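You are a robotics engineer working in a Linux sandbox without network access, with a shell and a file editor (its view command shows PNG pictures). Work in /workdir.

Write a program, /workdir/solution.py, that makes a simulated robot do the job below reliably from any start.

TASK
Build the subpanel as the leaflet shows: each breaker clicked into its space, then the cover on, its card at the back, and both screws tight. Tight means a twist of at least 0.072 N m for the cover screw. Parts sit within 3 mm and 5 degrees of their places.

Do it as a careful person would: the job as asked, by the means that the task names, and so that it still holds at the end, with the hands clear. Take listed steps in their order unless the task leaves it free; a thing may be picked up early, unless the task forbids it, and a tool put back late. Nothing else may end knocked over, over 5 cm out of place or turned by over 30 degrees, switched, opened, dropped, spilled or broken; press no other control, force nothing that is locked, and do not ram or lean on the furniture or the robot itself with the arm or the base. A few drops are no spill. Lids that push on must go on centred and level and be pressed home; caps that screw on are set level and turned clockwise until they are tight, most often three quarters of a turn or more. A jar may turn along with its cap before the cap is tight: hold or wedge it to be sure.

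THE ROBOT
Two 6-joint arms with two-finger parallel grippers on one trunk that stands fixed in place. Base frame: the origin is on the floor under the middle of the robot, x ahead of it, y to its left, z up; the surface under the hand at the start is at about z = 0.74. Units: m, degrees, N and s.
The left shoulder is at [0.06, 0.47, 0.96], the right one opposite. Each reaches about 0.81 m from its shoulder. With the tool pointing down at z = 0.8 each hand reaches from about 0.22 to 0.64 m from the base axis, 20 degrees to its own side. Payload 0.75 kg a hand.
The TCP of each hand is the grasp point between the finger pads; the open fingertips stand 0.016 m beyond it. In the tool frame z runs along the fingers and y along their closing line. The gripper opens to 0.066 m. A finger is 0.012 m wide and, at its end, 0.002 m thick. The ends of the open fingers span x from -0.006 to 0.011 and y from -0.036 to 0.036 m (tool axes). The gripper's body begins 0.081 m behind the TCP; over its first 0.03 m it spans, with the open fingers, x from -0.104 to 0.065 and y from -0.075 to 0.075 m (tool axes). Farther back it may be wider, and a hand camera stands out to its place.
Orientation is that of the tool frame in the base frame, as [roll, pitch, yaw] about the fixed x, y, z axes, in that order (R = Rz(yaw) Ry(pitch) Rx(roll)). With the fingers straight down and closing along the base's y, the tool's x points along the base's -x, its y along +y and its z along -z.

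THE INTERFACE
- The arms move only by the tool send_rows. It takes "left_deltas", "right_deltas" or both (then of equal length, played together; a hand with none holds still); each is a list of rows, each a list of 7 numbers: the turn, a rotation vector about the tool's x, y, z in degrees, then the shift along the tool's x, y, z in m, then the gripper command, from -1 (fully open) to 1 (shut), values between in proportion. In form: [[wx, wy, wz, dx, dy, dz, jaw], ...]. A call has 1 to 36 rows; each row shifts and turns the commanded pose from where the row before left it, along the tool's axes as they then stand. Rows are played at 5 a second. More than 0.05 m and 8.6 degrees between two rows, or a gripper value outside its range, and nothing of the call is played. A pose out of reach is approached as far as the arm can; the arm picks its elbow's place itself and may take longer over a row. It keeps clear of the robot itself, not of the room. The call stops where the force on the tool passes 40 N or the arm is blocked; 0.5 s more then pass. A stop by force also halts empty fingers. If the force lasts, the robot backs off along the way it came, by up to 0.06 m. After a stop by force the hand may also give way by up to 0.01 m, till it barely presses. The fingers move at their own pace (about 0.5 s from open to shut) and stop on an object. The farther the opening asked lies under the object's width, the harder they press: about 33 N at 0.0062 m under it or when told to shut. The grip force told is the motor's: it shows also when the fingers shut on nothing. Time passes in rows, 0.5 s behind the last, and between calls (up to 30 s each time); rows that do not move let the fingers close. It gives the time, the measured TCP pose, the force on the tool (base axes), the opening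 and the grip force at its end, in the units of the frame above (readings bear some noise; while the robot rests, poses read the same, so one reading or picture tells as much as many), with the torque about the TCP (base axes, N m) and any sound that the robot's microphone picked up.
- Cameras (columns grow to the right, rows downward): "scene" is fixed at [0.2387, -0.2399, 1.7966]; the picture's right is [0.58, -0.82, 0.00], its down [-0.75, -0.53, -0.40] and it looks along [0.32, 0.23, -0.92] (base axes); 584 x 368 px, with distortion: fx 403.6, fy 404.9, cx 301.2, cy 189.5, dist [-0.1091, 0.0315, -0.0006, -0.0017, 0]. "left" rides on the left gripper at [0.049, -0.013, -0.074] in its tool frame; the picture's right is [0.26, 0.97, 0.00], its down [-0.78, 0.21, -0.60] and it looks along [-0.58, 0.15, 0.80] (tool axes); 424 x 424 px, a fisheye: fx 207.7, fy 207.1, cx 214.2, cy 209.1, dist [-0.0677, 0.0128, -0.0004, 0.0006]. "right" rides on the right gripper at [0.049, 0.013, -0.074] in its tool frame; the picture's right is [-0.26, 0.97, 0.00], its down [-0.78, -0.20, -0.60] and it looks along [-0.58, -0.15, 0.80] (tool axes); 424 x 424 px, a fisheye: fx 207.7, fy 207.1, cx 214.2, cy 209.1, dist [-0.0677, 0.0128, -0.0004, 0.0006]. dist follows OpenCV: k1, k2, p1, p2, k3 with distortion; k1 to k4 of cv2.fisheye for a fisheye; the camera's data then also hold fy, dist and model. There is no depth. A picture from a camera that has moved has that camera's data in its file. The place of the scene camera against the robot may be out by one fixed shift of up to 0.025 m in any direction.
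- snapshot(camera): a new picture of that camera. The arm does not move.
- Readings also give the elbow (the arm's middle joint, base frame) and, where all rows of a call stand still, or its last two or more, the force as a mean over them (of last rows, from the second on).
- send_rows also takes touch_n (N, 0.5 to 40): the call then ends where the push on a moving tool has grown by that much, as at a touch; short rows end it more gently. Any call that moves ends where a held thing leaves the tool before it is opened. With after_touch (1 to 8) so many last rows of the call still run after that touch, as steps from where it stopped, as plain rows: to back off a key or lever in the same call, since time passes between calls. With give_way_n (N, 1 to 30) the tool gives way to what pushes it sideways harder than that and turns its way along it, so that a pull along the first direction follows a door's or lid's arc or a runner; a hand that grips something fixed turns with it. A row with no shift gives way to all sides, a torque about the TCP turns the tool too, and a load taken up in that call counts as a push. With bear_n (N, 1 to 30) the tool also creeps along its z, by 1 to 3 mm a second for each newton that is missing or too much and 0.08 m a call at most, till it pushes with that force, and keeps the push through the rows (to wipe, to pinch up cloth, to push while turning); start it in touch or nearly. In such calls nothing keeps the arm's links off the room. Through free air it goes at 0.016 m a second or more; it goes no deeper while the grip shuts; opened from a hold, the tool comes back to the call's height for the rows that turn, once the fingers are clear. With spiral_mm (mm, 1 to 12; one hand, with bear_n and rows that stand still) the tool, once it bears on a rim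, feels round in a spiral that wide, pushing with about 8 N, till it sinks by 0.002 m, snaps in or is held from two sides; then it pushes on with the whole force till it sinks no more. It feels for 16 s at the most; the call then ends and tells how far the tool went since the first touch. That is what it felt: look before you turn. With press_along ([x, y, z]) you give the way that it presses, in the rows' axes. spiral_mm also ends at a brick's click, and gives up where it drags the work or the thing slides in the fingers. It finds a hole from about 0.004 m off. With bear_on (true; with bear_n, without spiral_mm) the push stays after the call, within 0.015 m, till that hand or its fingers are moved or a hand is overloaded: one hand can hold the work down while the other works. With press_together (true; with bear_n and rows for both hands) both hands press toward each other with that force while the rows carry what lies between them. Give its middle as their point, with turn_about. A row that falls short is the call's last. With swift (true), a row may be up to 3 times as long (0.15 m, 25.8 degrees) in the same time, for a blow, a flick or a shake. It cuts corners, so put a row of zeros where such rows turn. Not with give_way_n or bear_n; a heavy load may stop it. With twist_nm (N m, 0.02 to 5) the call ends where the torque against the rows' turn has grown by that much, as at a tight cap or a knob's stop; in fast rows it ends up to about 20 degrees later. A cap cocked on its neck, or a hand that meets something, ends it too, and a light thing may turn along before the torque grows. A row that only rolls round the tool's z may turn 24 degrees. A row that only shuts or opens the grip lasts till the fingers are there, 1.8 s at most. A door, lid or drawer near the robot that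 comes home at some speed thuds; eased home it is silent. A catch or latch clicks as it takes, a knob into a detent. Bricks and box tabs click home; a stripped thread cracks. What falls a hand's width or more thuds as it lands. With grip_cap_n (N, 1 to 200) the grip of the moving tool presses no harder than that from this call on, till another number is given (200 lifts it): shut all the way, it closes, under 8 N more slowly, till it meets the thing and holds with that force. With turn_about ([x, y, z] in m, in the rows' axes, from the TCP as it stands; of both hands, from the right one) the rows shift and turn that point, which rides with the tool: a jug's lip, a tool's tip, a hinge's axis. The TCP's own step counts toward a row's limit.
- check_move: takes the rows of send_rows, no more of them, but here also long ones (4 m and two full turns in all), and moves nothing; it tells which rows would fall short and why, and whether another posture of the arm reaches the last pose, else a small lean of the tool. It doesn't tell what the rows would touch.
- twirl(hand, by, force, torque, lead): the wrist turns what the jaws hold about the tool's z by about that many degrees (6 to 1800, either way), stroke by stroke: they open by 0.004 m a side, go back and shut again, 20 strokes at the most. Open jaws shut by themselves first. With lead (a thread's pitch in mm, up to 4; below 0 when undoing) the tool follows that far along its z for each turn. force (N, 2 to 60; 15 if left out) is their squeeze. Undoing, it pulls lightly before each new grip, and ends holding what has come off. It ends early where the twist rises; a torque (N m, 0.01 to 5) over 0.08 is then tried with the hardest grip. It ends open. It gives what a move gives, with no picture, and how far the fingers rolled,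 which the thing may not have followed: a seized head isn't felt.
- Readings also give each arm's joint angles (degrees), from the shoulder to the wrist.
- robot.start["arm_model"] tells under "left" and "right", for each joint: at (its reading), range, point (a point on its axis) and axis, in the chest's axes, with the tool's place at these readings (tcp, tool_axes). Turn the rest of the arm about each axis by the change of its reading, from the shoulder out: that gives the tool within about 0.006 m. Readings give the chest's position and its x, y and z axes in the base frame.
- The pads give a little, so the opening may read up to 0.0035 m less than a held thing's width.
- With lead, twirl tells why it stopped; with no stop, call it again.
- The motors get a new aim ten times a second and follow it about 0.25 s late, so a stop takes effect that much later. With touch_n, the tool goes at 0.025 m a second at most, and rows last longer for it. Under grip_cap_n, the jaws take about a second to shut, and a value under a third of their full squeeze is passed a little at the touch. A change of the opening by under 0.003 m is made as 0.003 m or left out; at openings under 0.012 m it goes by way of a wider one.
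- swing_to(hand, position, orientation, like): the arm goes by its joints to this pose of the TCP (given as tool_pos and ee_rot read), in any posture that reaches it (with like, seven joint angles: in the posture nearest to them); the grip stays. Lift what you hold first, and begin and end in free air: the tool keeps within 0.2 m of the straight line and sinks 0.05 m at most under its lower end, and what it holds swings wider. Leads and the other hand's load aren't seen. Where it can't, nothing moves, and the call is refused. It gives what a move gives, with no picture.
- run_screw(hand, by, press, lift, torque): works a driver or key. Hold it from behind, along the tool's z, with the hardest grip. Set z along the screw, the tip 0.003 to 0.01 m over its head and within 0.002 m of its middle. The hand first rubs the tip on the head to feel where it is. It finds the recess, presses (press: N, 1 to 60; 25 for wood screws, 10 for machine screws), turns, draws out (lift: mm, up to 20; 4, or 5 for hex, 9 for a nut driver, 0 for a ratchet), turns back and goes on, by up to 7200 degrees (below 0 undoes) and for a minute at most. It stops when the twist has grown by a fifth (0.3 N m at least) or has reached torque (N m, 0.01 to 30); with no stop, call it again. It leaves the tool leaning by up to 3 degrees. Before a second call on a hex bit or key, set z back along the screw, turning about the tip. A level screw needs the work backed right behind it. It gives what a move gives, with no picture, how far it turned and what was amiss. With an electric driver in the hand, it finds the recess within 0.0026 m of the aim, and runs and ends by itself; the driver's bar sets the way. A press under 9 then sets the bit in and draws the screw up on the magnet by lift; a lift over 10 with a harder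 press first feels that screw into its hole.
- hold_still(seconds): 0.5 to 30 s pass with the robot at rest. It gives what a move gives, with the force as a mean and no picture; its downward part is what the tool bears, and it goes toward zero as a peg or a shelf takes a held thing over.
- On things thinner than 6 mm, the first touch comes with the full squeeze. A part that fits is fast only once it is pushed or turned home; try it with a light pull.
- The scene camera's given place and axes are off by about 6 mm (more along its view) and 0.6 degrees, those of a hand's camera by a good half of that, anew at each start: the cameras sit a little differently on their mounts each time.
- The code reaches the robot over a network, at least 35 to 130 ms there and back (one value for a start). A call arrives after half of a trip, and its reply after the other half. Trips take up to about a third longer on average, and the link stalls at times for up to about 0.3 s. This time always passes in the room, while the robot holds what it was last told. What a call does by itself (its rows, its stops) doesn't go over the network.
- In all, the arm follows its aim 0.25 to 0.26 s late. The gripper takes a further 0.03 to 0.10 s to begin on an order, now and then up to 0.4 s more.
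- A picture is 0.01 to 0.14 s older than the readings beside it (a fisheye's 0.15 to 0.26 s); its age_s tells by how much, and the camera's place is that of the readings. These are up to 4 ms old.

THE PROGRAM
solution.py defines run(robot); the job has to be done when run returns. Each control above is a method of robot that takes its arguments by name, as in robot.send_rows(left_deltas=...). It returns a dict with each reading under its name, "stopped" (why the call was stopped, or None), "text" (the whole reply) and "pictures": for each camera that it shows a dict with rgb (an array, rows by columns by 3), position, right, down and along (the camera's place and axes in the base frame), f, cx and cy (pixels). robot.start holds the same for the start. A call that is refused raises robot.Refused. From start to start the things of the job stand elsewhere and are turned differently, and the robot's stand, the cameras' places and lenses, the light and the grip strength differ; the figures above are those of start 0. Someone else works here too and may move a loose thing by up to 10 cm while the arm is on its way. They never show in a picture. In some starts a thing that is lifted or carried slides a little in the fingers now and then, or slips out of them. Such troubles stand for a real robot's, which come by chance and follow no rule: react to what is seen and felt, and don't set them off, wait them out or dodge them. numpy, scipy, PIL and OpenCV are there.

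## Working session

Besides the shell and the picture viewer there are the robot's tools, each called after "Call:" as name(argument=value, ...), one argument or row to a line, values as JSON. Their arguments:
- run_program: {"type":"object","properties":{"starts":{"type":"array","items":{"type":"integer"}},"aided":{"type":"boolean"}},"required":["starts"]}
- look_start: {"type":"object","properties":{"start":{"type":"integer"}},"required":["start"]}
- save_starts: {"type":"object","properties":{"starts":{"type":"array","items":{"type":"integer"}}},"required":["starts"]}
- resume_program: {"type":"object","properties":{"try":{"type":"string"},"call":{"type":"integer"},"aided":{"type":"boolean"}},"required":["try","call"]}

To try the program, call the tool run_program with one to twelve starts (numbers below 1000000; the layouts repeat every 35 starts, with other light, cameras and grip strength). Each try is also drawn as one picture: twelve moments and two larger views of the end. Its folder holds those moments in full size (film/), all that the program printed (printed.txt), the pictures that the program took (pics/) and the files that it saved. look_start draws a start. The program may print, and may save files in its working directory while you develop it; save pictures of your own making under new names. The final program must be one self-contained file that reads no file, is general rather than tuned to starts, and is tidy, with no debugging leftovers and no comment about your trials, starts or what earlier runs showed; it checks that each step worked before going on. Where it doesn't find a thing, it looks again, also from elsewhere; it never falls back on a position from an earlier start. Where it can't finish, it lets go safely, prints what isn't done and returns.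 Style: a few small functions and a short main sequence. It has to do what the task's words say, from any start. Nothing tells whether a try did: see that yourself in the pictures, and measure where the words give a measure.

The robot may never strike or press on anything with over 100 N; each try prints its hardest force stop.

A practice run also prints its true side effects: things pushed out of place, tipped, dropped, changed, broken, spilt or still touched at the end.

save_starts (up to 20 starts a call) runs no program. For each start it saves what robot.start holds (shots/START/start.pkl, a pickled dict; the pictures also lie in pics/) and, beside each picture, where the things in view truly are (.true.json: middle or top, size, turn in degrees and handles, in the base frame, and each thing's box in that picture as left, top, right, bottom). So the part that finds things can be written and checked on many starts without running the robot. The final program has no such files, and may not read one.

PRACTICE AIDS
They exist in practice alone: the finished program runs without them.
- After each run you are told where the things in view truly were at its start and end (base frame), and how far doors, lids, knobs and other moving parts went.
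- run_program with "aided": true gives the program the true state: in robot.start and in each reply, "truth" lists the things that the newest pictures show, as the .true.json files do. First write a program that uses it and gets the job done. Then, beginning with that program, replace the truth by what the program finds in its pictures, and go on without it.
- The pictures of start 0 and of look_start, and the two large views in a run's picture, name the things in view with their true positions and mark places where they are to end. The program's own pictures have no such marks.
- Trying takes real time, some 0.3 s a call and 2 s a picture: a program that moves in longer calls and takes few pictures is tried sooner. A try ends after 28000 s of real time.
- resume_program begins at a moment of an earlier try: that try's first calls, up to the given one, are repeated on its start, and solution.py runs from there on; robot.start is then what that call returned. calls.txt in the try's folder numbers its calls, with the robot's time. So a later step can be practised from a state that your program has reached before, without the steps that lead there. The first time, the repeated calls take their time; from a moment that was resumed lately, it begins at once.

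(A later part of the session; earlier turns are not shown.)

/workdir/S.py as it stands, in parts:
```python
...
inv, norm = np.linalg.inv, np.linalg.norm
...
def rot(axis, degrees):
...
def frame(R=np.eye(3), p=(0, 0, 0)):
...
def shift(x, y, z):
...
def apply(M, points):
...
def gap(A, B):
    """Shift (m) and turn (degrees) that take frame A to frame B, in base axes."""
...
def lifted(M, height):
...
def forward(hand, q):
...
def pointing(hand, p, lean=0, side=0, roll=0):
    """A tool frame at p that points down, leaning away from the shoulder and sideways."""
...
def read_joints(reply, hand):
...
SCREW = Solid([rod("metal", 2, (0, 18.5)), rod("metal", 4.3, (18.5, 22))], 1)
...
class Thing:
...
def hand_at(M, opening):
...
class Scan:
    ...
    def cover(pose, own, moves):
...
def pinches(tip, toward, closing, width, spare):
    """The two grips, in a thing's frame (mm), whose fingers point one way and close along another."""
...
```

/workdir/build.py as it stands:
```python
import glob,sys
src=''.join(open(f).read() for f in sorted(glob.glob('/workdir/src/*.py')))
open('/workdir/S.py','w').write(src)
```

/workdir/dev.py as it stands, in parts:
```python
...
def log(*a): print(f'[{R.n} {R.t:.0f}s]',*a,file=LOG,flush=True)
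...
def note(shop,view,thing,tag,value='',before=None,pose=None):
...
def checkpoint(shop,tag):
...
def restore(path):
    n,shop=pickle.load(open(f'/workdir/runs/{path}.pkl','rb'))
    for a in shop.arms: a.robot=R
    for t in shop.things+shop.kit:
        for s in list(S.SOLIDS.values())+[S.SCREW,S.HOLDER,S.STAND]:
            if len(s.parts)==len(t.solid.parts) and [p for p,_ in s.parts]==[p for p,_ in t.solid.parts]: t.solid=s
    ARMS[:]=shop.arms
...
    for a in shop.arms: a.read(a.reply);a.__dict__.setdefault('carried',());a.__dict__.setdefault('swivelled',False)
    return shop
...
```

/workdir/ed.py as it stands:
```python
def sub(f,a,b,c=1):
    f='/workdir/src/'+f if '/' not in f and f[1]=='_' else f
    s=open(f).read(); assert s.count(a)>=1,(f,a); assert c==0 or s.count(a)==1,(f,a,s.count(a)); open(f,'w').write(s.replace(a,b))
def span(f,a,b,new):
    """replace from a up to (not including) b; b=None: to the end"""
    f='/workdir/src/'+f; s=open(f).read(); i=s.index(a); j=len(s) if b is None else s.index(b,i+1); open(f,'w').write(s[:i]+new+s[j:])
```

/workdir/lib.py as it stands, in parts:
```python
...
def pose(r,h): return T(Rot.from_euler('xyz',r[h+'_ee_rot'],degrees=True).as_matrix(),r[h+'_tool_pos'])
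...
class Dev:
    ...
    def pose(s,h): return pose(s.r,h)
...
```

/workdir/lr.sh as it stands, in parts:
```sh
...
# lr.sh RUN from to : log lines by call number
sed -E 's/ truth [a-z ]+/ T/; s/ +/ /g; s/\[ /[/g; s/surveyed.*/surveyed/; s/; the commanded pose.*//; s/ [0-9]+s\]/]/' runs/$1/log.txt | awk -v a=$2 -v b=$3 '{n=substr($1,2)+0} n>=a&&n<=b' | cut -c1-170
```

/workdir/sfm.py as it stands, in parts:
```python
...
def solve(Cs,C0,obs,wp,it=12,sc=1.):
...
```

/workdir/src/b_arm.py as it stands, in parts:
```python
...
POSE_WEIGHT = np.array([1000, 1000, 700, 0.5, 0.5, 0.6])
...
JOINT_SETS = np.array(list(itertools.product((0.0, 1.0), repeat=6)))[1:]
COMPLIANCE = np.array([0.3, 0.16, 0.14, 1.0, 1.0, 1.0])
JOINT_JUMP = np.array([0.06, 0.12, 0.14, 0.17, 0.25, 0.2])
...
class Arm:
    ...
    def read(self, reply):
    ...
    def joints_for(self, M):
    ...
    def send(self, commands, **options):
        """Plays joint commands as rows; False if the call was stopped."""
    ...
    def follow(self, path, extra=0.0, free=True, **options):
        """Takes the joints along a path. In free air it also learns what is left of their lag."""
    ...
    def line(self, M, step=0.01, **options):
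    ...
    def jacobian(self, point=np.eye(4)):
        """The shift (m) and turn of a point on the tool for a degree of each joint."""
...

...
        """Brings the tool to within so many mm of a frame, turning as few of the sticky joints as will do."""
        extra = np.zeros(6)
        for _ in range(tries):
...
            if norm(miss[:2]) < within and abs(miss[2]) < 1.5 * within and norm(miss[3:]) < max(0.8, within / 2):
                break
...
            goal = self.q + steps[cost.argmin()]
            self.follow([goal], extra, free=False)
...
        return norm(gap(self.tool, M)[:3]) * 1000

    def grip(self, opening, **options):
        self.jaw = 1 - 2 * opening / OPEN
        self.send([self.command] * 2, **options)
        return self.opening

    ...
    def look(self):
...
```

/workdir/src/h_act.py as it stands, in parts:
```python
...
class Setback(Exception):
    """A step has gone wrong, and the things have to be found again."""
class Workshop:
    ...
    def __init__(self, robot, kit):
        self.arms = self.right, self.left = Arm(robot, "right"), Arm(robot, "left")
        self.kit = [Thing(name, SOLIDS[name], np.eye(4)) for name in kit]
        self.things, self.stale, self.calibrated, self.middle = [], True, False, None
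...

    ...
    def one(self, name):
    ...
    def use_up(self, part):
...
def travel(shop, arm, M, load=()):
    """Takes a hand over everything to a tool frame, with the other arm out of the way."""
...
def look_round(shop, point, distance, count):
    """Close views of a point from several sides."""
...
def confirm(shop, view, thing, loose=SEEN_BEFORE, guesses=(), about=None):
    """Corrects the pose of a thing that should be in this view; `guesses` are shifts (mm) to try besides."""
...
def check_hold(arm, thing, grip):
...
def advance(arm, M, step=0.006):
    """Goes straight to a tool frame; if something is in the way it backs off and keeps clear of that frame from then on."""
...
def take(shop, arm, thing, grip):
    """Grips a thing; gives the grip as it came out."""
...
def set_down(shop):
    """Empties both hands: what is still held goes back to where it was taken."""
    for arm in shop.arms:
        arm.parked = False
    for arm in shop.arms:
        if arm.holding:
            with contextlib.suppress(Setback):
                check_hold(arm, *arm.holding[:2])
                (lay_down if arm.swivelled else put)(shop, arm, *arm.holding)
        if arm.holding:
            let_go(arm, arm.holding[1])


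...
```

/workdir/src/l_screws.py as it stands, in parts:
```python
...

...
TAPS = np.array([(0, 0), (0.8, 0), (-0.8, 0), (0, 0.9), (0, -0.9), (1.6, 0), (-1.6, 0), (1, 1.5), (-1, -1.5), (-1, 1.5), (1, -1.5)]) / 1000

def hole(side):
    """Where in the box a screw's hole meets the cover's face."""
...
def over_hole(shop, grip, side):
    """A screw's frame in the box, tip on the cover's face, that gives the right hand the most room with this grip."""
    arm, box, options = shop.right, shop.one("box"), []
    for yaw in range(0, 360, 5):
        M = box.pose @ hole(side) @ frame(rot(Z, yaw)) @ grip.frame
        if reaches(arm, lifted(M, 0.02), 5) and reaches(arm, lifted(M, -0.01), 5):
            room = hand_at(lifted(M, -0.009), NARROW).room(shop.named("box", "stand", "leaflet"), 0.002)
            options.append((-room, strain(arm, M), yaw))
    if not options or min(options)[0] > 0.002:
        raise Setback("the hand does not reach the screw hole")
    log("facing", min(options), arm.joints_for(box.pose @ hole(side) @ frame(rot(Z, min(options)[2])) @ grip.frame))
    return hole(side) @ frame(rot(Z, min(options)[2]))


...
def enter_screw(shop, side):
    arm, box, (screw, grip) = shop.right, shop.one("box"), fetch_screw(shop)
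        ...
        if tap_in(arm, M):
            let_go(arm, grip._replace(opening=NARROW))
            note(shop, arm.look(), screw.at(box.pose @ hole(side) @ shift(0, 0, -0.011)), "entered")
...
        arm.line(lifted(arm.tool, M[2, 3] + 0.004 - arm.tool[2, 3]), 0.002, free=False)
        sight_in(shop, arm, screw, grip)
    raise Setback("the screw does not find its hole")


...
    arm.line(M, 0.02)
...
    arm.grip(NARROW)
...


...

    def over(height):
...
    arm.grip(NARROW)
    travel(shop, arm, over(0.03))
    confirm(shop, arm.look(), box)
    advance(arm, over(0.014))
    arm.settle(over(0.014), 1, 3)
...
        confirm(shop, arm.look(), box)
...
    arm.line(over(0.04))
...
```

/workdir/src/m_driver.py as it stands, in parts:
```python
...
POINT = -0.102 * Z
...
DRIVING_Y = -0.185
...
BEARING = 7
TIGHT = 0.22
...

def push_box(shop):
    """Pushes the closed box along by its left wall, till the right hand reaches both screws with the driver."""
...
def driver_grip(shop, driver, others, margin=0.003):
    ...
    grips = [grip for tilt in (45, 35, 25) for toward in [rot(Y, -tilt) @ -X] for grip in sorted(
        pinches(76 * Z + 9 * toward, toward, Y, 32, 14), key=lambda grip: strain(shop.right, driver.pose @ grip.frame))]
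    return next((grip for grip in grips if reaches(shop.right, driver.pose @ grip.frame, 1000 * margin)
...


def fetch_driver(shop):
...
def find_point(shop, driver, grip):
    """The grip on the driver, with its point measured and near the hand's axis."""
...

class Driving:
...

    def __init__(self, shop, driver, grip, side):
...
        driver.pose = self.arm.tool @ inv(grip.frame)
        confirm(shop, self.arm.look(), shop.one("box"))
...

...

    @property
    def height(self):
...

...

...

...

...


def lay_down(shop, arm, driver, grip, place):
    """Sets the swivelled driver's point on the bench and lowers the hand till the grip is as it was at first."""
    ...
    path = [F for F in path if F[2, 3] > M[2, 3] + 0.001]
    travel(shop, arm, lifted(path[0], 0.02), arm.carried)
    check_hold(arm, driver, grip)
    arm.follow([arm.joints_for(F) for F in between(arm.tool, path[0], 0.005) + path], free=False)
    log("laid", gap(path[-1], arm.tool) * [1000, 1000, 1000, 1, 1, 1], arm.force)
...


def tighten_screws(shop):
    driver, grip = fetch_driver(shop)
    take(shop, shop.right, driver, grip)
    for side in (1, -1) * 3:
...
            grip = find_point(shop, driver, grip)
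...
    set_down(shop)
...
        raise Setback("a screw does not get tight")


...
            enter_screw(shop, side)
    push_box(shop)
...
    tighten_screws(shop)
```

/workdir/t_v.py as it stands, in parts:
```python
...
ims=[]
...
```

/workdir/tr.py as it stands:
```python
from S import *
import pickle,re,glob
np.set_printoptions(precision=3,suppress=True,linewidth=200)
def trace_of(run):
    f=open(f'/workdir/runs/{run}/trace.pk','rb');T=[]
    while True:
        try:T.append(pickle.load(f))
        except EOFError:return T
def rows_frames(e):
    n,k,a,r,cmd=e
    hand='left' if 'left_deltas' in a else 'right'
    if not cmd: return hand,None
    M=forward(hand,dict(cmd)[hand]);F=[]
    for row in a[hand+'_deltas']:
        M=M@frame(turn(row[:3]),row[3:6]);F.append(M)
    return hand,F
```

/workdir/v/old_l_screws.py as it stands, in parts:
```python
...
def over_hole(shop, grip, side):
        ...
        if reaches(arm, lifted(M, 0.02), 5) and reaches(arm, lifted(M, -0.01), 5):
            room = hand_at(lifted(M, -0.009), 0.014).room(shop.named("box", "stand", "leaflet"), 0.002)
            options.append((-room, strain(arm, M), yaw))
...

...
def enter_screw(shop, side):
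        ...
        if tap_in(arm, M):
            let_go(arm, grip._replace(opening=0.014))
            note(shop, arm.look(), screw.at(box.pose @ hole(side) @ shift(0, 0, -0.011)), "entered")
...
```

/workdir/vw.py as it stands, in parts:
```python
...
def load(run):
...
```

```bash
cd /workdir; grep -n "NARROW =\|STROKE =" v/old_l_screws.py; python3 - <<'E'
from ed import *
sub('h_act.py','''        self.swings, self.entered, self.tight = itertools.cycle((0, -12, 8, -5, 4)), set(), set()''','''        self.swings, self.screws = itertools.cycle((0, -12, 8, -5, 4)), {-1: "loose", 1: "loose"}''')
sub('dev.py',"for k,v in dict(tight=set()).items(): shop.__dict__.setdefault(k,v)","if 'screws' not in shop.__dict__: shop.screws={s:'entered' if s in shop.entered else 'loose' for s in (-1,1)}")
sub('l_screws.py','''            shop.use_up(screw)
            return shop.entered.add(side)
''','''            shop.screws[side] = "entered"
            return shop.use_up(screw)
''')
sub('l_screws.py','opening=0.014','opening=NARROW')
sub('l_screws.py','hand_at(lifted(M, -0.009), 0.014)','hand_at(lifted(M, -0.009), NARROW)')
sub('l_screws.py','TAPS = np','NARROW = 0.014\nTAPS = np')
s=open('src/l_screws.py').read()+'''

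def twirl(arm, M):
    """Pinches a screw's head and turns it clockwise; gives the angle and whether it met resistance."""
    arm.line(M, 0.02)
    arm.settle(M, 0.8, 4)
    a = gap(M, arm.tool)[:3] * 1000
    start, pinched = arm.q[5], abs(arm.grip(0) - 0.0075) < 0.002
    w = arm.opening
    free = pinched and arm.send([arm.command + ROLL * angle for angle in range(50, 301, 50)], twist_nm=0.09)
    angle = arm.q[5] - start
    log("twirl", a.round(1), w, round(angle), free, (gap(M, arm.tool)[:3] * 1000).round(1), round(arm.twist, 2), (arm.reply["stopped"] or "")[30:60])
    arm.grip(NARROW)
    arm.follow([arm.q - ROLL * back for back in np.linspace(0, angle, 8)[1:]])
    return angle, not free


def run_down(shop, side):
    """Runs an entered screw down with the fingertips till its head meets the cover."""
    arm, box, turned, stops = shop.right, shop.one("box"), 0, 0

    def over(height):
        return pointing(arm.hand, (box.pose @ hole(side))[:3, 3] + (0.0175 + height) * Z, roll=-150)
    arm.grip(NARROW)
    travel(shop, arm, over(0.03))
    confirm(shop, arm.look(), box)
    advance(arm, over(0.014))
    arm.settle(over(0.014), 1, 3)
    while turned < 2700 and stops < (2 if turned > 1900 else 4):
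        confirm(shop, arm.look(), box)
        angle, stopped = twirl(arm, over(0))
        turned, stops = turned + angle, stops + stopped
    arm.line(over(0.04))
    note(shop, arm.look(), Thing("screw", SCREW, box.pose @ hole(side) @ shift(0, 0, -0.0185)), "run down", turned)
    shop.screws[side] = "down" if turned > 20 else "loose"
    if shop.screws[side] == "loose":
        shop.kit.append(Thing("screw", SCREW, np.eye(4)))
        raise Setback("a screw is not in its hole")
'''
open('src/l_screws.py','w').write(s)
sub('b_arm.py','JOINT_SETS = np','LIFT, ROLL = np.eye(6)[[1, 5]]\nJOINT_SETS = np')
span('b_arm.py','    def settle','    def grip','''    def settle(self, M, within=0.8, tries=8, point=np.eye(4), weight=np.diag(POSE_WEIGHT), sets=JOINT_SETS):
        """Brings the tool to within so many mm of a frame, turning as few of the sticky joints as will do."""
        extra = np.zeros(6)
        for _ in range(tries):
            miss = weight @ gap(self.tool @ point, M @ point)
            if norm(miss[:2]) < within and abs(miss[2]) < 1.5 * within and norm(miss[3:]) < max(0.8, within / 2):
                break
            J = weight @ self.jacobian(point)
            steps = np.linalg.pinv(J * sets[:, None, :]) @ miss
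            cost = ((steps @ J.T - miss) ** 2).sum(1) + sets @ (JOINT_JUMP * norm(J, axis=0)) ** 2
            goal = self.q + steps[cost.argmin()]
            self.follow([goal], extra, free=False)
            extra += 0.6 * (goal - self.q) * sets[cost.argmin()]
        return norm(gap(self.tool, M)[:3]) * 1000

''')
span('m_driver.py','class Driving','def lay_down','''class Driving:
    """The held driver upright over a screw. Only the shoulder raises and lowers it, so that its point keeps its way."""

    def __init__(self, shop, driver, grip, side):
        self.arm, self.driver, self.grip, self.slack = shop.right, driver, grip, np.zeros(6)
        self.point, self.head = inv(grip.frame) @ shift(*POINT), shop.one("box").pose @ hole(side)
        self.yaw = min(range(0, 360, 3), key=lambda yaw: abs(self.arm.joints_for(self.over(0.02, yaw=yaw))[5] + STROKE / 2))
        travel(shop, self.arm, self.over(0.03, yaw=self.yaw), [(driver, grip)])
        driver.pose = self.arm.tool @ inv(grip.frame)
        confirm(shop, self.arm.look(), shop.one("box"))
        self.head = shop.one("box").pose @ hole(side) @ shift(0, 0, 0.003)

    def over(self, height, offset=(0, 0), yaw=0):
        return self.head @ frame(rot(Z, yaw), (*offset, height)) @ inv(self.point)

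    @property
    def height(self):
        return (self.arm.tool @ self.point)[2, 3] - self.head[2, 3]

    def dip(self, height, slack=0.0):
        """Takes the point to a height over the head; gives by how much the shoulder fell short."""
        goal = self.arm.q + LIFT * (height - self.height) / self.arm.jacobian(self.point)[2, 1]
        self.arm.follow(np.linspace(self.arm.q, goal, 3)[1:], slack, free=False)
        return slack + LIFT * (goal - self.arm.q)

    def aim(self, offset):
        """Sets the point on a way that the shoulder alone will take down to the head."""
        arm, M = self.arm, self.over(0, offset, self.yaw)
        way = arm.jacobian(self.point)[:3, 1]
        arm.line(shift(*0.025 * way / way[2]) @ M, 0.006)
        self.slack = self.dip(0.009, self.dip(0.015))
        weight = np.diag([1000, 1000, 0, 0.3, 0.3, 0.1])
        weight[:2, 2] = -1000 * way[:2] / way[2]
        arm.settle(M, 0.6, 8, self.point, weight, JOINT_SETS[JOINT_SETS[:, 1] == 0])
        log("aimed", np.multiply(offset, 1000), (weight @ gap(M @ self.point, arm.tool @ self.point)).round(1), round(self.height * 1000, 1), self.slack[1].round(2))

    def bear(self, angle, place=None):
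        """Bears down while it turns the driver clockwise with its point kept at a place."""
        arm, J = self.arm, self.arm.jacobian(self.point)
        path = np.linspace(arm.q, arm.q + ROLL * angle, int(abs(angle) / 8) + 2)[1:]
        path[:, 1] -= COMPLIANCE[1] * BEARING * np.degrees(J[2, 1])
        for q in path if angle else ():
            M = forward(arm.hand, q * (1 - LIFT) + arm.q * LIFT + arm.error[:6]) @ self.point
            q[[0, 4]] += np.linalg.solve(J[:2, [0, 4]], place - M[:2, 3])
        arm.follow(path, self.slack, free=False)
        check_hold(arm, self.driver, self.grip)

    def tighten(self, offset):
        """Sets the point on the head, turns it and draws it out; tells whether the screw got tight."""
        arm, heights, twists = self.arm, [1, 1], [0, 0]
        self.aim(offset)
        while len(heights) < 12 and -0.012 < self.height < heights[-2] - 0.0008:
            heights.append(self.height)
            self.bear(0)
        start, place, T = arm.q[5], (arm.tool @ self.point)[:2, 3], []
        log("  set", (np.array(heights[2:] + [self.height]) * 1000).round(1), ((place - self.head[:2, 3]) * 1000).round(1), arm.force)
        while arm.q[5] - start < STROKE + 40 * (twists[-1] > 0.08) and min(twists[-2:]) < TIGHT:
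            self.bear(25 if twists[-1] < 0.08 else 5, place)
            twists.append(arm.twist)
            T.append(f"{arm.q[5] - start:.0f}:{arm.twist:.2f}/{self.height * 1000:.1f}")
        for _ in range(5):
            if arm.twist > 0.09:
                self.bear(-2.5, place)
        log("  turn", *T, "unwound", round(arm.q[5] - start), round(arm.twist, 2), arm.opening, arm.force, (((arm.tool @ self.point)[:2, 3] - place) * 1000).round(1))
        self.dip(0.02)
        return min(twists[-2:]) > TIGHT


''')
sub('m_driver.py','STROKE = 270\n','STROKE = 170\nBEARING = 7\n')
sub('m_driver.py','AIMS = np.array([(0, 0), (0, 2), (0, -2), (2, 0), (-2, 0), (0, 0)]) / 1000','AIMS = np.array([(0, 0), (0, 2), (0, -2), (2, 0), (-2, 0)]) / 1000')
span('m_driver.py','def tighten_screws',None,'''def tighten_screws(shop):
    driver, grip = fetch_driver(shop)
    take(shop, shop.right, driver, grip)
    for side in (1, -1) * 3:
        if shop.screws[side] != "tight":
            grip = find_point(shop, driver, grip)
            work = Driving(shop, driver, grip, side)
            if any(work.tighten(offset) for offset in AIMS):
                shop.screws[side] = "tight"
    set_down(shop)
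    if set(shop.screws.values()) != {"tight"}:
        raise Setback("a screw does not get tight")


def screw_cover(shop):
    for side in shop.screws:
        if shop.screws[side] == "loose":
            enter_screw(shop, side)
    push_box(shop)
    for side in shop.screws:
        if shop.screws[side] == "entered":
            run_down(shop, side)
    checkpoint(shop, "down")
    tighten_screws(shop)
''')
E
cat > solution.py <<'E'
import sys; sys.path.insert(0,'/workdir')
from dev import *
import dev,os
def screws(shop,tag):
    for side in (-1,1):
        s=Thing('screw',SCREW,shop.one('box').pose@hole(side))
        for v in look_round(shop,s.middle,.13,1):
            note(shop,v,s,tag);log([(t['centre'],t['yaw']) for t in dev.R.truth if t['name'] in('cover screw','panel cover')])
@guarded
def run(robot):
    shop=restore('035_start'+os.getcwd().split('start')[-1]+'/cp_in1')
    push_box(shop)
    for side in (-1,1): run_down(shop,side)
    screws(shop,'fingers')
    checkpoint(shop,'down')
    tighten_screws(shop)
    checkpoint(shop,'tight')
    screws(shop,'driver')
E
python3 build.py; python3 -c "import S"
```

```text
6:STROKE, NARROW = 240, 0.017
```

Call:
resume_program(
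  try="035_start9",
  call=1097,
  aided=true,
)

```text
start 9: the program ran to its end; ended at 2997 s after 332 calls; force stops 1, the hardest at 40 N; side effects: sub driver is still touched; picture: runs/044_start9/film.png
truly, at the start (base frame, m): panel cover middle [0.72, 0.277, 0.756], turned 103.0 degrees; double breaker middle [0.613, -0.316, 0.765], turned 175.0 degrees; single breaker middle [0.465, 0.123, 0.752], turned 179.0 degrees; single breaker middle [0.307, -0.146, 0.752], turned 20.0 degrees; single breaker middle [0.552, 0.222, 0.782], turned -81.0 degrees; single breaker middle [0.317, -0.344, 0.752], turned 9.0 degrees; single breaker middle [0.357, 0.271, 0.752], turned 122.0 degrees; single breaker middle [0.364, -0.507, 0.752], turned -15.0 degrees; cover screw middle [0.503, -0.297, 0.743], turned -96.0 degrees; panel screwdriver middle [0.403, -0.065, 0.755], turned -94.0 degrees; subpanel box middle [0.57, -0.1, 0.777], turned -90.0 degrees
truly, at the end (base frame, m): panel cover middle [0.318, -0.173, 0.821], turned -93.0 degrees; double breaker middle [0.322, -0.097, 0.794], turned -93.0 degrees; single breaker middle [0.313, -0.261, 0.794], turned -93.0 degrees; single breaker middle [0.319, -0.16, 0.794], turned -93.0 degrees; single breaker middle [0.317, -0.185, 0.794], turned -93.0 degrees; single breaker middle [0.32, -0.135, 0.794], turned -93.0 degrees; single breaker middle [0.315, -0.236, 0.794], turned -93.0 degrees; panel screwdriver middle [0.323, -0.293, 0.918], turned -77.0 degrees; subpanel box middle [0.318, -0.173, 0.777], turned -93.0 degrees; cover screw holder middle [0.6, -0.43, 0.749], turned -90.0 degrees
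EXC Setback('the driver is not in the fingers')
calls 332 t 2996 cpu 15
```

```bash
cd /workdir; r=$(ls runs | tail -1); echo $r; sed -E 's/ truth [a-z ]+/ T/; s/ +/ /g; s/\[ /[/g; s/ [0-9]+s\]/]/; s/; the commanded pose.*//' runs/$r/log.txt | grep -v -E "side driver|confirm box|torque grew" | cut -c1-220 | tail -80
```

```text
044_start9
[4] pushed [11.8078 13.2492 -9.7254 1.6777 -0.7236 1.0668] [-3.2 21.5 3. ]
[20] twirl [0.6 -0.1 -0.6] 0.0078 299 True [0.5 -0. -1.5] 0.05 
[28] twirl [0.2 0.2 0.5] 0.0078 299 True [0.7 0.4 -0.2] 0.04 
[36] twirl [-0.1 0.2 -1.6] 0.008 299 True [0.1 -0.2 -2.2] 0.08 
[43] twirl [0.3 0.1 0.7] 0.0076 299 True [0.1 0.7 1.5] 0.03 
[50] twirl [0.1 0.4 -0.3] 0.0078 300 True [0.1 0.2 -1.5] -0.03 
[57] !! send_rows stopped in row 1 (right hand): the held thing left the tool
[57] twirl [0.4 -0.1 0.9] 0.0076 4 False [2.3 0.9 3.6] 0.03 the held thing left the tool;
[67] twirl [-0.7 0.2 -2.1] 0.008 299 True [-0.2 -0.2 -1.9] 0.01 
[78] twirl [0.7 0.3 -0.4] 0.0073 299 True [0.5 0.7 -0.5] 0.0 
[89] !! send_rows stopped in row 30 (right hand): the held thing left the tool
[89] twirl [-1.7 -0.4 -1.5] 0.0073 245 False [-5.3 4.7 -0.3] 0.01 : the held thing left the tool
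[91] !! send_rows stopped in row 18 (right hand): the force on the tool passed its limit at 40 N (the readings are from after the stop)
[94] run down screw 2342.9281 v11 T[-0.1 -1.1 0.6] tilt 0
[113] twirl [-0.1 -0.1 1.2] 0.0078 299 True [0.1 -0.2 0.3] -0.03 
[124] twirl [0.7 0.6 1. ] 0.0078 300 True [0.3 1.2 0.1] 0.01 
[135] twirl [0.9 1. 2.2] 0.0073 299 True [0.5 1.5 1.5] 0.02 
[146] twirl [0.6 1. 1.6] 0.0073 300 True [0.4 1.1 0.7] -0.02 
[157] twirl [0.1 0.5 0.6] 0.0073 300 True [0.3 0.7 0.2] 0.05 
[167] twirl [0.6 0. 1.4] 0.0076 299 True [0.3 0.5 0.5] 0.02 
[178] twirl [0.1 0. -0.1] 0.0073 299 True [0.4 0.1 -1.1] 0.0 
[203] run down screw 2355.3141 v22 T[1.5 -0.2 0.5] tilt 0
[209] fingers screw v23 T[-1. 0.5 -18. ] tilt 0
[209] [([0.318, -0.173, 0.821], -93.0), ([0.311, -0.294, 0.809], -145.0)]
[212] fingers screw v24 T[1.5 -0.2 -18. ] tilt 0
[212] [([0.318, -0.173, 0.821], -93.0), ([0.325, -0.051, 0.809], -105.0)]
[212] CHECKPOINT down
[215] confirm driver 0.4026 [-2.3 -0.5 -0. -0.2 -0.2 1.1] v25 T[-1.3 -2.1 0.3] tilt 0
[218] taken driver 0.0323 [-0.9 -1.2 0.1 0. 0.3 0.3]
[239] circle [4.6882 -0.8384 1.0739 0.0667] [-0.3208 0.0803 0.0879 0.1153 0.1092 0.118 0.1237 -0.3137] length 183.1010297184413 -0.32635456379543204 [0.0489 -0.1142 -0.1122] 0.0311
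[245] aimed [0. 0.] [-0.1 -0. 0. -0.5 0.3 -0.2] 10.4 -0.31
[248] set [10.4 6.4 6.3 6.1] [-0.1 1.6] [3.5 4.9 13.5]
[255] turn 25:0.04/6.4 51:0.02/6.2 76:-0.01/6.0 101:0.00/6.2 126:0.03/6.0 151:0.04/5.5 177:-0.01/5.5 unwound 177 -0.01 0.0311 [-2.5 -4. 1.6] [-0.2 -0.7]
[269] aimed [0. 2.] [-0.5 0.9 0. -0.4 0.4 -0. ] 10.6 0.36
[272] set [10.6 2.2 1.7 1.7] [1. 5.] [0.1 0.3 11.3]
[279] turn 25:-0.03/1.7 50:-0.00/1.7 75:0.00/1.7 101:0.02/1.7 126:0.01/2.1 151:-0.05/1.8 176:0.04/1.7 unwound 176 0.04 0.0311 [0.2 1. 11.5] [-0.8 1.5]
[289] aimed [0. -2.] [-0.5 0.1 0. -0.5 0.3 -0. ] 5.5 0.07
[291] set [5.5 5.5 5.5] [0.7 -0.9] [2.8 5.5 15.2]
[299] turn 25:-0.01/5.2 50:0.05/5.0 75:0.12/2.2 79:0.12/2.2 84:0.16/2.0 88:0.23/2.1 93:0.25/2.0 unwound 90 -0.08 0.0311 [2.7 3.4 14.5] [1. -0.1]
[318] circle [3.3411 1.7681 -1.3005 5.3352] [-0.2061 -0.2517 -0.1736 0.3627 0.2831 0.0134 0.0966 -0.1245] length 182.77467515464582 4.959280987806918 [0.0463 -0.1087 -0.1082] 0.0241
[331] aimed [0. 0.] [0.1 0. 0. -0.6 0.8 -0. ] 6.2 -0.04
[332] Traceback (most recent call last):
 File "/workdir/dev.py", line 60, in run
 try: f(begin(robot))
 ~^^^^^^^^^^^^^^
 File "solution.py", line 16, in run
 tighten_screws(shop)
 ~~~~~~~~~~~~~~^^^^^^
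 File "/workdir/S.py", line 2077, in tighten_screws
 if any(work.tighten(offset) for offset in AIMS):
 ~~~^^^^^^^^^^^^^^^^^^^^^^^^^^^^^^^^^^^^^^^^^
 File "/workdir/S.py", line 2077, in <genexpr>
 if any(work.tighten(offset) for offset in AIMS):
 ~~~~~~~~~~~~^^^^^^^^
 File "/workdir/S.py", line 2040, in tighten
 self.bear(0)
 ~~~~~~~~~^^^
 File "/workdir/S.py", line 2032, in bear
 check_hold(arm, self.driver, self.grip)
 ~~~~~~~~~~^^^^^^^^^^^^^^^^^^^^^^^^^^^^^
 File "/workdir/S.py", line 1251, in check_hold
 raise Setback(f"the {thing.name} is not in the fingers")
S.Setback: the driver is not in the fingers
```

```bash
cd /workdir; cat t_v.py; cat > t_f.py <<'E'
from tr import *
T=trace_of('044_start9')
for n,k,a,r,cmd in T[297:320]:
    if k=='send_rows' and 'right_deltas' in a: print(n,len(a['right_deltas']),r['right_width'],r['right_grip_force'],np.array(r['right_tool_pos']),read_joints(r,'right').round(0))
from vw import load
V=load('044_start9');ims=[]
for v in V:
    if 'side' in v.tag:
        t=[t for t in v.truth if 'driver' in t['name']];P=v.things[0][1]
        print(v.tag,[(apply(inv(P),t['centre'])*1000).round(1) for t in t],[(apply(inv(P),t['handles'][0])*1000).round(1) for t in t],[(t['tilt'],t['yaw']) for t in t])
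        ims.append(v.rgb)
cv2.imwrite('v/a.png',np.vstack([np.hstack(ims[:4]),np.hstack(ims[4:8])])[...,::-1])
E
rm -f v/a.png; python3 t_f.py
```

```text
from vw import *
ims=[]
for a in sys.argv[3:]:
    r,*n=a.split(':');ims+=[show(v,0,float(sys.argv[2])) for v in chosen(load(r),n)]
sheet(ims,int(sys.argv[1]))
298 3 0.0311 32.0 [ 0.332 -0.043  1.005] [58. 33. 52. -1. 97.  8.]
299 3 0.0311 32.2 [ 0.332 -0.043  1.005] [58. 33. 52. -1. 97.  6.]
300 4 0.0311 31.8 [ 0.327 -0.046  1.024] [58. 31. 52. -1. 97.  6.]
301 20 0.0311 31.8 [ 0.32  -0.519  1.046] [-11. -18. 111.   0.  86.  -1.]
303 26 0.0311 31.8 [ 0.479 -0.15   0.956] [ 38.  37.  54.  -0.  89. 134.]
304 3 0.0311 32.3 [ 0.479 -0.154  0.959] [ 37.  37.  54.  -1.  90. 134.]
305 3 0.0311 31.6 [ 0.479 -0.154  0.959] [ 37.  37.  54.  -1.  90. 134.]
307 14 0.0311 32.3 [ 0.48  -0.148  0.957] [37. 38. 53.  0. 89. 44.]
308 3 0.0311 32.1 [ 0.48  -0.148  0.957] [37. 38. 53.  0. 89. 44.]
310 14 0.0311 31.5 [ 0.482 -0.153  0.96 ] [ 37.  37.  54.  -0.  89. -46.]
311 3 0.0311 31.9 [ 0.482 -0.153  0.96 ] [ 37.  37.  54.  -0.  89. -46.]
313 14 0.0311 31.1 [ 0.478 -0.149  0.959] [  37.   37.   54.    0.   89. -136.]
314 3 0.0311 32.4 [ 0.478 -0.149  0.959] [  37.   37.   54.    0.   89. -136.]
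316 36 0.0241 32.1 [ 0.351 -0.502  1.056] [ -6. -12. 104.  -0.  89. -13.]
317 6 0.0241 31.7 [ 0.32  -0.519  1.044] [-11. -17. 111.  -0.  86.  -1.]
319 26 0.0241 31.4 [ 0.309 -0.29   1.035] [ 36. -10. 106.  -1.  84. -84.]Traceback (most recent call last):
  File "/workdir/t_f.py", line 9, in <module>
    t=[t for t in v.truth if 'driver' in t['name']];P=v.things[0][1]
                                                      ~~~~~~~~~~~^^^
TypeError: 'Thing' object is not subscriptable
```

View /workdir/v/a.png

```text
The path /workdir/v/a.png does not exist. Please provide a valid path.
```

```bash
cd /workdir; cat > t_f.py <<'E'
from tr import *
from vw import load
V=load('044_start9');ims=[]
for v in V:
    if 'side' in v.tag:
        t=[t for t in v.truth if 'driver' in t['name']];P=v.things[0].pose
        print(v.tag,[(apply(inv(P),t['centre'])*1000).round(1) for t in t],[(apply(inv(P),t['handles'][0])*1000).round(1) for t in t],[(t['tilt'],t['yaw']) for t in t])
        ims.append(v.rgb)
cv2.imwrite('v/a.png',np.hstack(ims[4:7])[...,::-1])
for run,rng in(('043_start9',(384,386)),('042_start9',(29,31)),('044_start9',(314,316))):
  T=trace_of(run)
  for e in T[rng[0]:rng[1]+1]:
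    n,k,a,r,cmd=e
    if k=='send_rows' and 'right_deltas' in a:
        d=np.array(a['right_deltas']);print(run,n,len(d),r['right_width'],'max shift',norm(d[:,3:6],axis=1).max().round(4),'max turn',norm(d[:,:3],axis=1).max().round(1),r['text'].split('\n')[0][:150])
E
rm -f v/a.png; python3 t_f.py
```

```text
26 side driver [array([ 5.8, -1. , -0.3])] [array([ 3.3, -0. , 55.8])] [(88, 85.0)]
27 side driver [array([ 6.6,  1.9, -1.4])] [array([ 4.5,  2.1, 55.7])] [(87, 159.0)]
28 side driver [array([ 9. ,  0.4, -0.8])] [array([ 6.8,  0.3, 55.2])] [(88, -92.0)]
29 side driver [array([ 8. , -2.2, -1.3])] [array([ 5.5, -1.7, 55.7])] [(88, -10.0)]
31 side driver [array([ 1.1, -3.4, -6.8])] [array([-1. , -0.2, 50.2])] [(88, 59.0)]
32 side driver [array([ 2.7, -1.9, -6. ])] [array([ 2.2,  0.6, 50. ])] [(87, 141.0)]
33 side driver [array([ 3.9, -4.7, -6.8])] [array([ 2.9, -2.4, 50.1])] [(88, -116.0)]
34 side driver [array([ 1.3, -5.6, -6.2])] [array([-0.5, -2.3, 49.8])] [(88, -17.0)]
043_start9 385 26 0.0311 max shift 0.0385 max turn 5.2 t: 3072.3
043_start9 386 3 0.0239 max shift 0.0253 max turn 2.1 t: 3073.5
043_start9 387 3 0.0241 max shift 0.0 max turn 0.0 t: 3074.7
042_start9 31 14 0.0 max shift 0.0183 max turn 7.8 t: 2281.0
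042_start9 32 3 0.0 max shift 0.0 max turn 0.0 t: 2282.2
044_start9 316 36 0.0241 max shift 0.0221 max turn 5.6 t: 2966.3
044_start9 317 6 0.0241 max shift 0.0123 max turn 5.4 t: 2968.1
```

View /workdir/v/a.png

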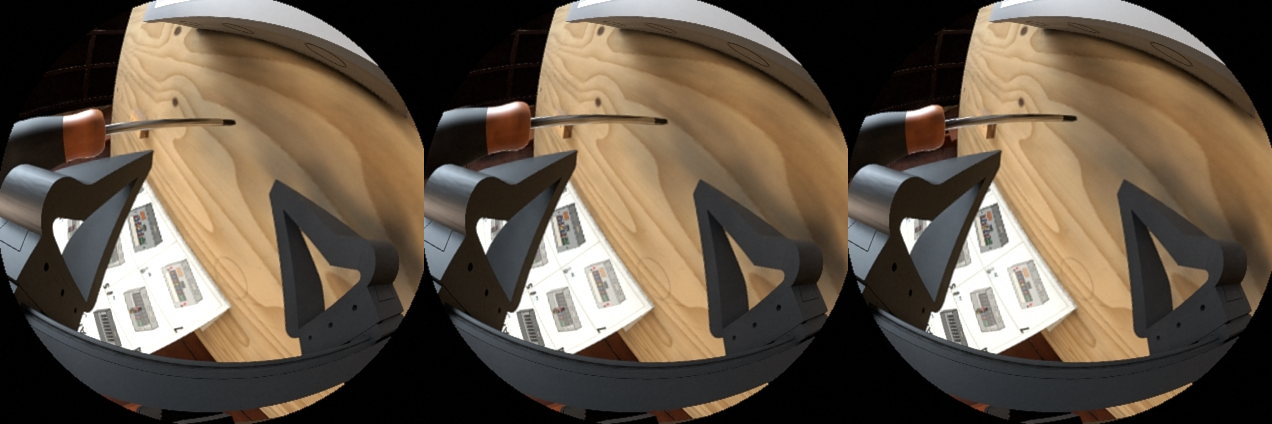

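```bash
cd /workdir; python3 - <<'E'
import cv2
im=cv2.imread('runs/044_start9/film.png');print(im.shape)
cv2.imwrite('v/b.png',im[600:,640:])
E
ls runs/044_start9/pics | tail -5
```

```text
(1000, 1280, 3)
1484_left.png
1487_left.json
1487_left.png
1492_right.json
1492_right.png
```

```bash
cd /workdir; cat > t_f.py <<'E'
from tr import *
from vw import load
V=load('044_start9');ims=[]
for v in V[30:]:
    if v.hand=='right':
        t=[t for t in v.truth if 'driver' in t['name']]
        print(v.tag,v.opening,[((apply(inv(v.tool),t['centre'])*1000).round(1),(apply(inv(v.tool),t['handles'][0])*1000).round(1),t['tilt'],t['yaw']) for t in t]);ims.append(cv2.resize(v.rgb,None,fx=1.5,fy=1.5))
cv2.imwrite('v/a.png',np.hstack(ims[:2])[...,::-1])
E
rm -f v/a.png; python3 t_f.py
```

```text
30 confirm box 0.0311 [(array([ 9.8,  3.1, 86. ]), array([ 7.1,  2.5, 30. ]), 88, -57.0)]
35 confirm box 0.0241 [(array([ 9.9, -1. , 94.4]), array([ 8. ,  0.7, 38.4]), 88, -21.0)]
```

View /workdir/v/a.png

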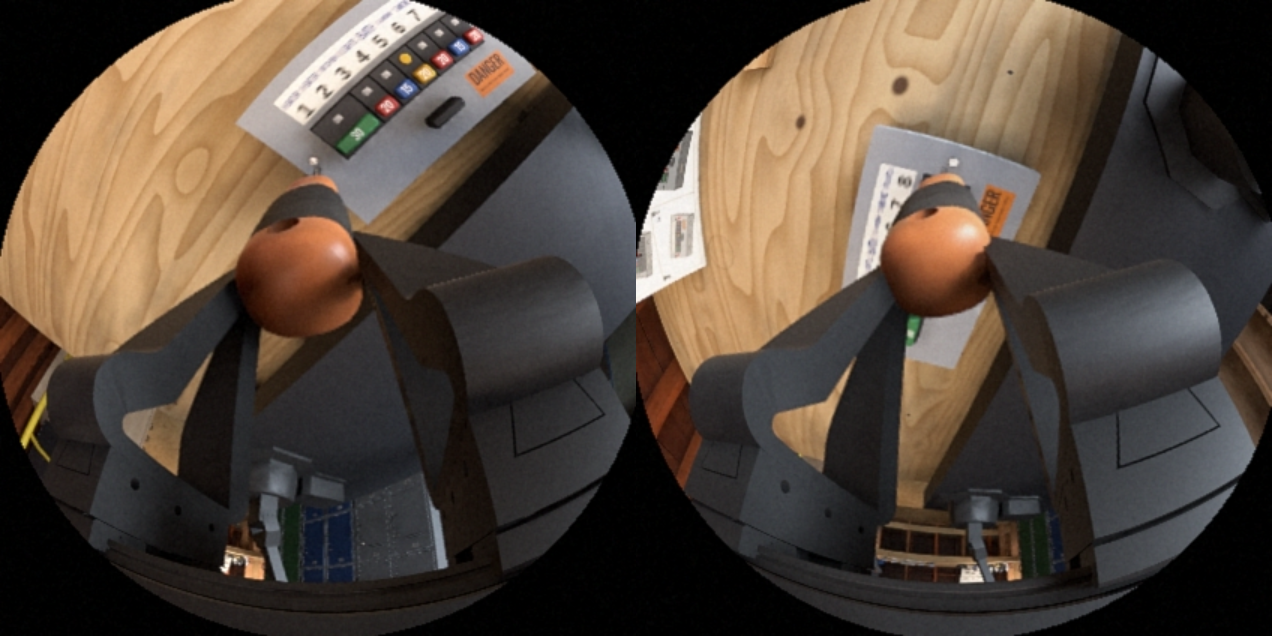

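```bash
cd /workdir; python3 - <<'E'
from ed import *
sub('m_driver.py','pinches(76 * Z + 9 * toward','pinches(63 * Z + 9 * toward')
sub('m_driver.py','AIMS = np.array([(0, 0), (0, 2),','AIMS = np.array([(0, 0), (0, 0), (0, 2),')
sub('m_driver.py','''        arm.line(shift(*0.025 * way / way[2]) @ M, 0.006)
        self.slack = self.dip(0.009, self.dip(0.015))
''','''        arm.line(shift(*0.028 * way / way[2]) @ M, 0.006)
        self.slack = self.dip(0.008 if self.touched else 0.012, self.dip(0.018))
''')
sub('m_driver.py','self.arm, self.driver, self.grip, self.slack = shop.right, driver, grip, np.zeros(6)','self.arm, self.driver, self.grip, self.slack, self.touched = shop.right, driver, grip, np.zeros(6), False')
sub('m_driver.py','''        while arm.q[5] - start < STROKE''','''        self.head, self.touched = lifted(self.head, max(self.height, 0) if self.touched else self.height), True
        while arm.q[5] - start < STROKE''')
sub('m_driver.py','''arm.carried)
    check_hold(arm, driver, grip)
''','''arm.carried)
''')
sub('h_act.py','''        if arm.holding:
            with contextlib.suppress(Setback):
                check_hold(arm, *arm.holding[:2])
''','''        if arm.holding and arm.opening > 0.003:
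            with contextlib.suppress(Setback):
''')
sub('l_screws.py','NARROW = 0.014','NARROW = 0.016')
sub('l_screws.py','''    arm.grip(NARROW)
    arm.follow([arm.q''','''    arm.grip(NARROW)
    if not free:
        arm.line(lifted(arm.tool, 0.012), 0.004, free=False)
    arm.follow([arm.q''')
sub('l_screws.py','''    arm.line(M, 0.02)
    arm.settle(M, 0.8, 4)
''','''    if norm(gap(arm.tool, M)[:2]) > 0.003:
        arm.line(lifted(M, 0.012))
    arm.line(M, 0.004)
    arm.settle(M, 0.8, 4)
''')
E
python3 build.py; python3 -c "import S"; cat > ll.sh <<'E'
#!/bin/bash
# ll.sh RUN excludepattern n : compact tail of a log
sed -E 's/ truth [a-z ]+/ T/; s/ +/ /g; s/\[ /[/g; s/ [0-9]+s\]/]/; s/; the commanded pose.*//; s/surveyed.*/surveyed/; s/send_rows stopped in//' runs/$1/log.txt | grep -v -E "$2" | cut -c1-200 | tail -$3
E
chmod +x ll.sh
```

```text
(no output)
```

Call:
resume_program(
  try="035_start9",
  call=1097,
  aided=true,
)

```text
start 9: the program ran to its end; ended at 3096 s after 385 calls; force stops 0; side effects: none; picture: runs/045_start9/film.png
truly, at the start (base frame, m): panel cover middle [0.72, 0.277, 0.756], turned 103.0 degrees; double breaker middle [0.613, -0.316, 0.765], turned 175.0 degrees; single breaker middle [0.465, 0.123, 0.752], turned 179.0 degrees; single breaker middle [0.307, -0.146, 0.752], turned 20.0 degrees; single breaker middle [0.552, 0.222, 0.782], turned -81.0 degrees; single breaker middle [0.317, -0.344, 0.752], turned 9.0 degrees; single breaker middle [0.357, 0.271, 0.752], turned 122.0 degrees; single breaker middle [0.364, -0.507, 0.752], turned -15.0 degrees; cover screw middle [0.503, -0.297, 0.743], turned -96.0 degrees; panel screwdriver middle [0.403, -0.065, 0.755], turned -94.0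 degrees; subpanel box middle [0.57, -0.1, 0.777], turned -90.0 degrees
truly, at the end (base frame, m): panel cover middle [0.32, -0.172, 0.821], turned -93.0 degrees; double breaker middle [0.323, -0.096, 0.794], turned -93.0 degrees; single breaker middle [0.314, -0.261, 0.794], turned -93.0 degrees; single breaker middle [0.319, -0.16, 0.794], turned -93.0 degrees; single breaker middle [0.318, -0.185, 0.794], turned -93.0 degrees; single breaker middle [0.321, -0.134, 0.794], turned -93.0 degrees; single breaker middle [0.316, -0.236, 0.794], turned -93.0 degrees; single breaker middle [0.317, -0.21, 0.794], turned -93.0 degrees; cover screw middle [0.325, -0.05, 0.809], turned -136.0 degrees; subpanel box middle [0.319, -0.172, 0.777], turned -93.0 degrees
calls 385 t 3096 cpu 17
```

```bash
cd /workdir; r=$(ls runs | tail -1); echo $r; ./ll.sh $r "side driver|confirm box|torque grew|twirl.*True" 60
```

```text
045_start9
[4] pushed [11.6122 13.0407 -8.7131 1.5742 -0.7128 0.967 ] [-3.1 20.7 3. ]
[55] !!  row 2 (right hand): the held thing left the tool
[55] twirl [-0.3 0.6 1.3] 0.0 0 False [0.7 1.4 2.9] -0.03 the held thing left the tool;
[87] !!  row 27 (right hand): the held thing left the tool
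[87] twirl [-1.1 -1.1 -1.1] 0.0076 218 False [-6.6 1.1 -0.8] 0.0 : the held thing left the tool
[92] run down screw 2316.1853 v11 T[0.7 -1.7 0.1] tilt 0
[188] twirl [0.4 -0.4 1.3] 0.0 0 False [0.2 -0.5 2.2] 0.01 
[193] run down screw 2256.7446 v22 T[0.2 -1. 0.6] tilt 0
[199] fingers screw v23 T[-1. -1.2 -18. ] tilt 0
[199] [([0.32, -0.172, 0.821], -93.0), ([0.313, -0.294, 0.809], -138.0)]
[202] fingers screw v24 T[0.2 -1. -17.9] tilt 0
[202] [([0.32, -0.172, 0.821], -93.0), ([0.325, -0.05, 0.809], -102.0)]
[202] CHECKPOINT down
[205] confirm driver 0.4155 [-2.4 -0.4 -0.1 -0.2 -0.2 1. ] v25 T[-1.2 -2.3 0.4] tilt 0
[210] taken driver 0.0323 [-0.2 -0.1 -0.6 -0.6 0.2 0.4]
[231] circle [6.6417 0.0746 -0.3611 3.5697] [0.1285 0.1452 0.0071 -0.0441 0.0955 -0.0916 -0.2311 -0.0095] length 170.10414867313978 2.908396772579408 [0.0483 -0.1184 -0.108 ] 0.0311
[237] aimed [0. 0.] [0.2 0.2 0. -0.5 0.3 -0. ] 13.1 -0.02
[242] set [13.1 10.1 5.5 2.7 2.6 2.6] [0.9 2.2] [1.4 3.1 12. ]
[249] turn 25:-0.01/-0.1 50:-0.01/-0.1 75:0.03/-0.3 100:-0.02/0.1 125:-0.01/0.0 150:0.01/-0.2 175:-0.01/0.1 unwound 175 -0.01 0.0311 [-0.9 1.1 7.7] [-0.1 0.2]
[263] aimed [0. 0.] [0.1 -0.6 0. -0.5 0.5 -0.1] 10.8 -0.41
[269] set [10.8 9. 5. 1.3 -0.1 -0.1 -0.1] [2. 1.4] [-3.9 -5.3 1.5]
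[276] turn 25:0.01/-0.0 50:-0.00/-0.1 75:0.05/-0.1 99:0.03/0.1 124:0.03/-0.1 149:-0.01/-0.1 174:0.03/-0.2 unwound 174 0.03 0.0311 [3. 7. 13.4] [0.1 -0.6]
[290] aimed [0. 2.] [0. -0.4 0. -0.6 0.6 0.3] 2.6 -0.21
[293] set [2.6 -0.3 -0.3 -0.3] [0.9 1.2] [-0.6 -0.6 9.3]
[300] turn 25:-0.01/-0.2 49:-0.03/-0.2 74:0.04/-0.4 99:0.01/-0.1 123:-0.01/-0.3 148:0.06/-0.3 173:-0.01/-0.1 unwound 173 -0.01 0.0311 [0.6 3.5 12.9] [-0.8 -0.8]
[314] aimed [0. -2.] [0.7 2.1 0. -0.6 0.4 -0. ] 4.1 -0.04
[317] set [4.1 -2.4 -2.4 -2.4] [-0.8 0.6] [-3.1 -5.7 7.4]
[328] turn 25:0.01/-2.7 50:0.00/-2.4 74:0.09/-3.7 79:0.11/-3.7 83:0.13/-3.7 87:0.16/-3.7 91:0.20/-3.6 95:0.22/-3.6 99:0.33/-3.7 102:0.34/-3.7 unwound 100 -0.07 0.0311 [5.8 6.2 17.8] [1.2 0.6]
[347] circle [8.6959 -0.2664 0.3084 1.6001] [0.0021 0.0057 -0.1595 0.0009 0.1665 0.1561 -0.0092 -0.1627] length 173.01254544571918 1.2190911329116474 [0.0495 -0.1126 -0.1118] 0.0311
[360] aimed [0. 0.] [-0.4 -0.3 0. -0.7 0.8 0.4] 12.0 0.02
[366] set [12. 8.4 5.3 3.7 2.6 2.3 2.2] [-0.7 -0.3] [-0.3 0.5 6.6]
[371] turn 25:0.22/-0.1 29:0.21/-0.1 33:0.22/-0.1 37:0.27/-0.0 unwound 34 -0.03 0.0311 [-1.8 -0.8 7.1] [-0.2 -0.6]
[376] laid [-1.2966 0.3363 1.5893 0.0395 0.2708 0.2262] [-4.5 2.8 3.9]
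[379] confirm driver 0.452 [-4.5 1.4 -4.8 -1.2 -1.1 -1.9] v36 T[-0.7 -1.6 5.2] tilt 0
[379] CHECKPOINT tight
[382] driver screw v37 T[-1.4 -1. -18.5] tilt 0
[382] [([0.32, -0.172, 0.821], -93.0), ([0.313, -0.294, 0.809], 180.0)]
[385] driver screw v38 T[-0.3 -0.7 -17.7] tilt 0
[385] [([0.32, -0.172, 0.821], -93.0), ([0.325, -0.05, 0.809], -136.0)]
```

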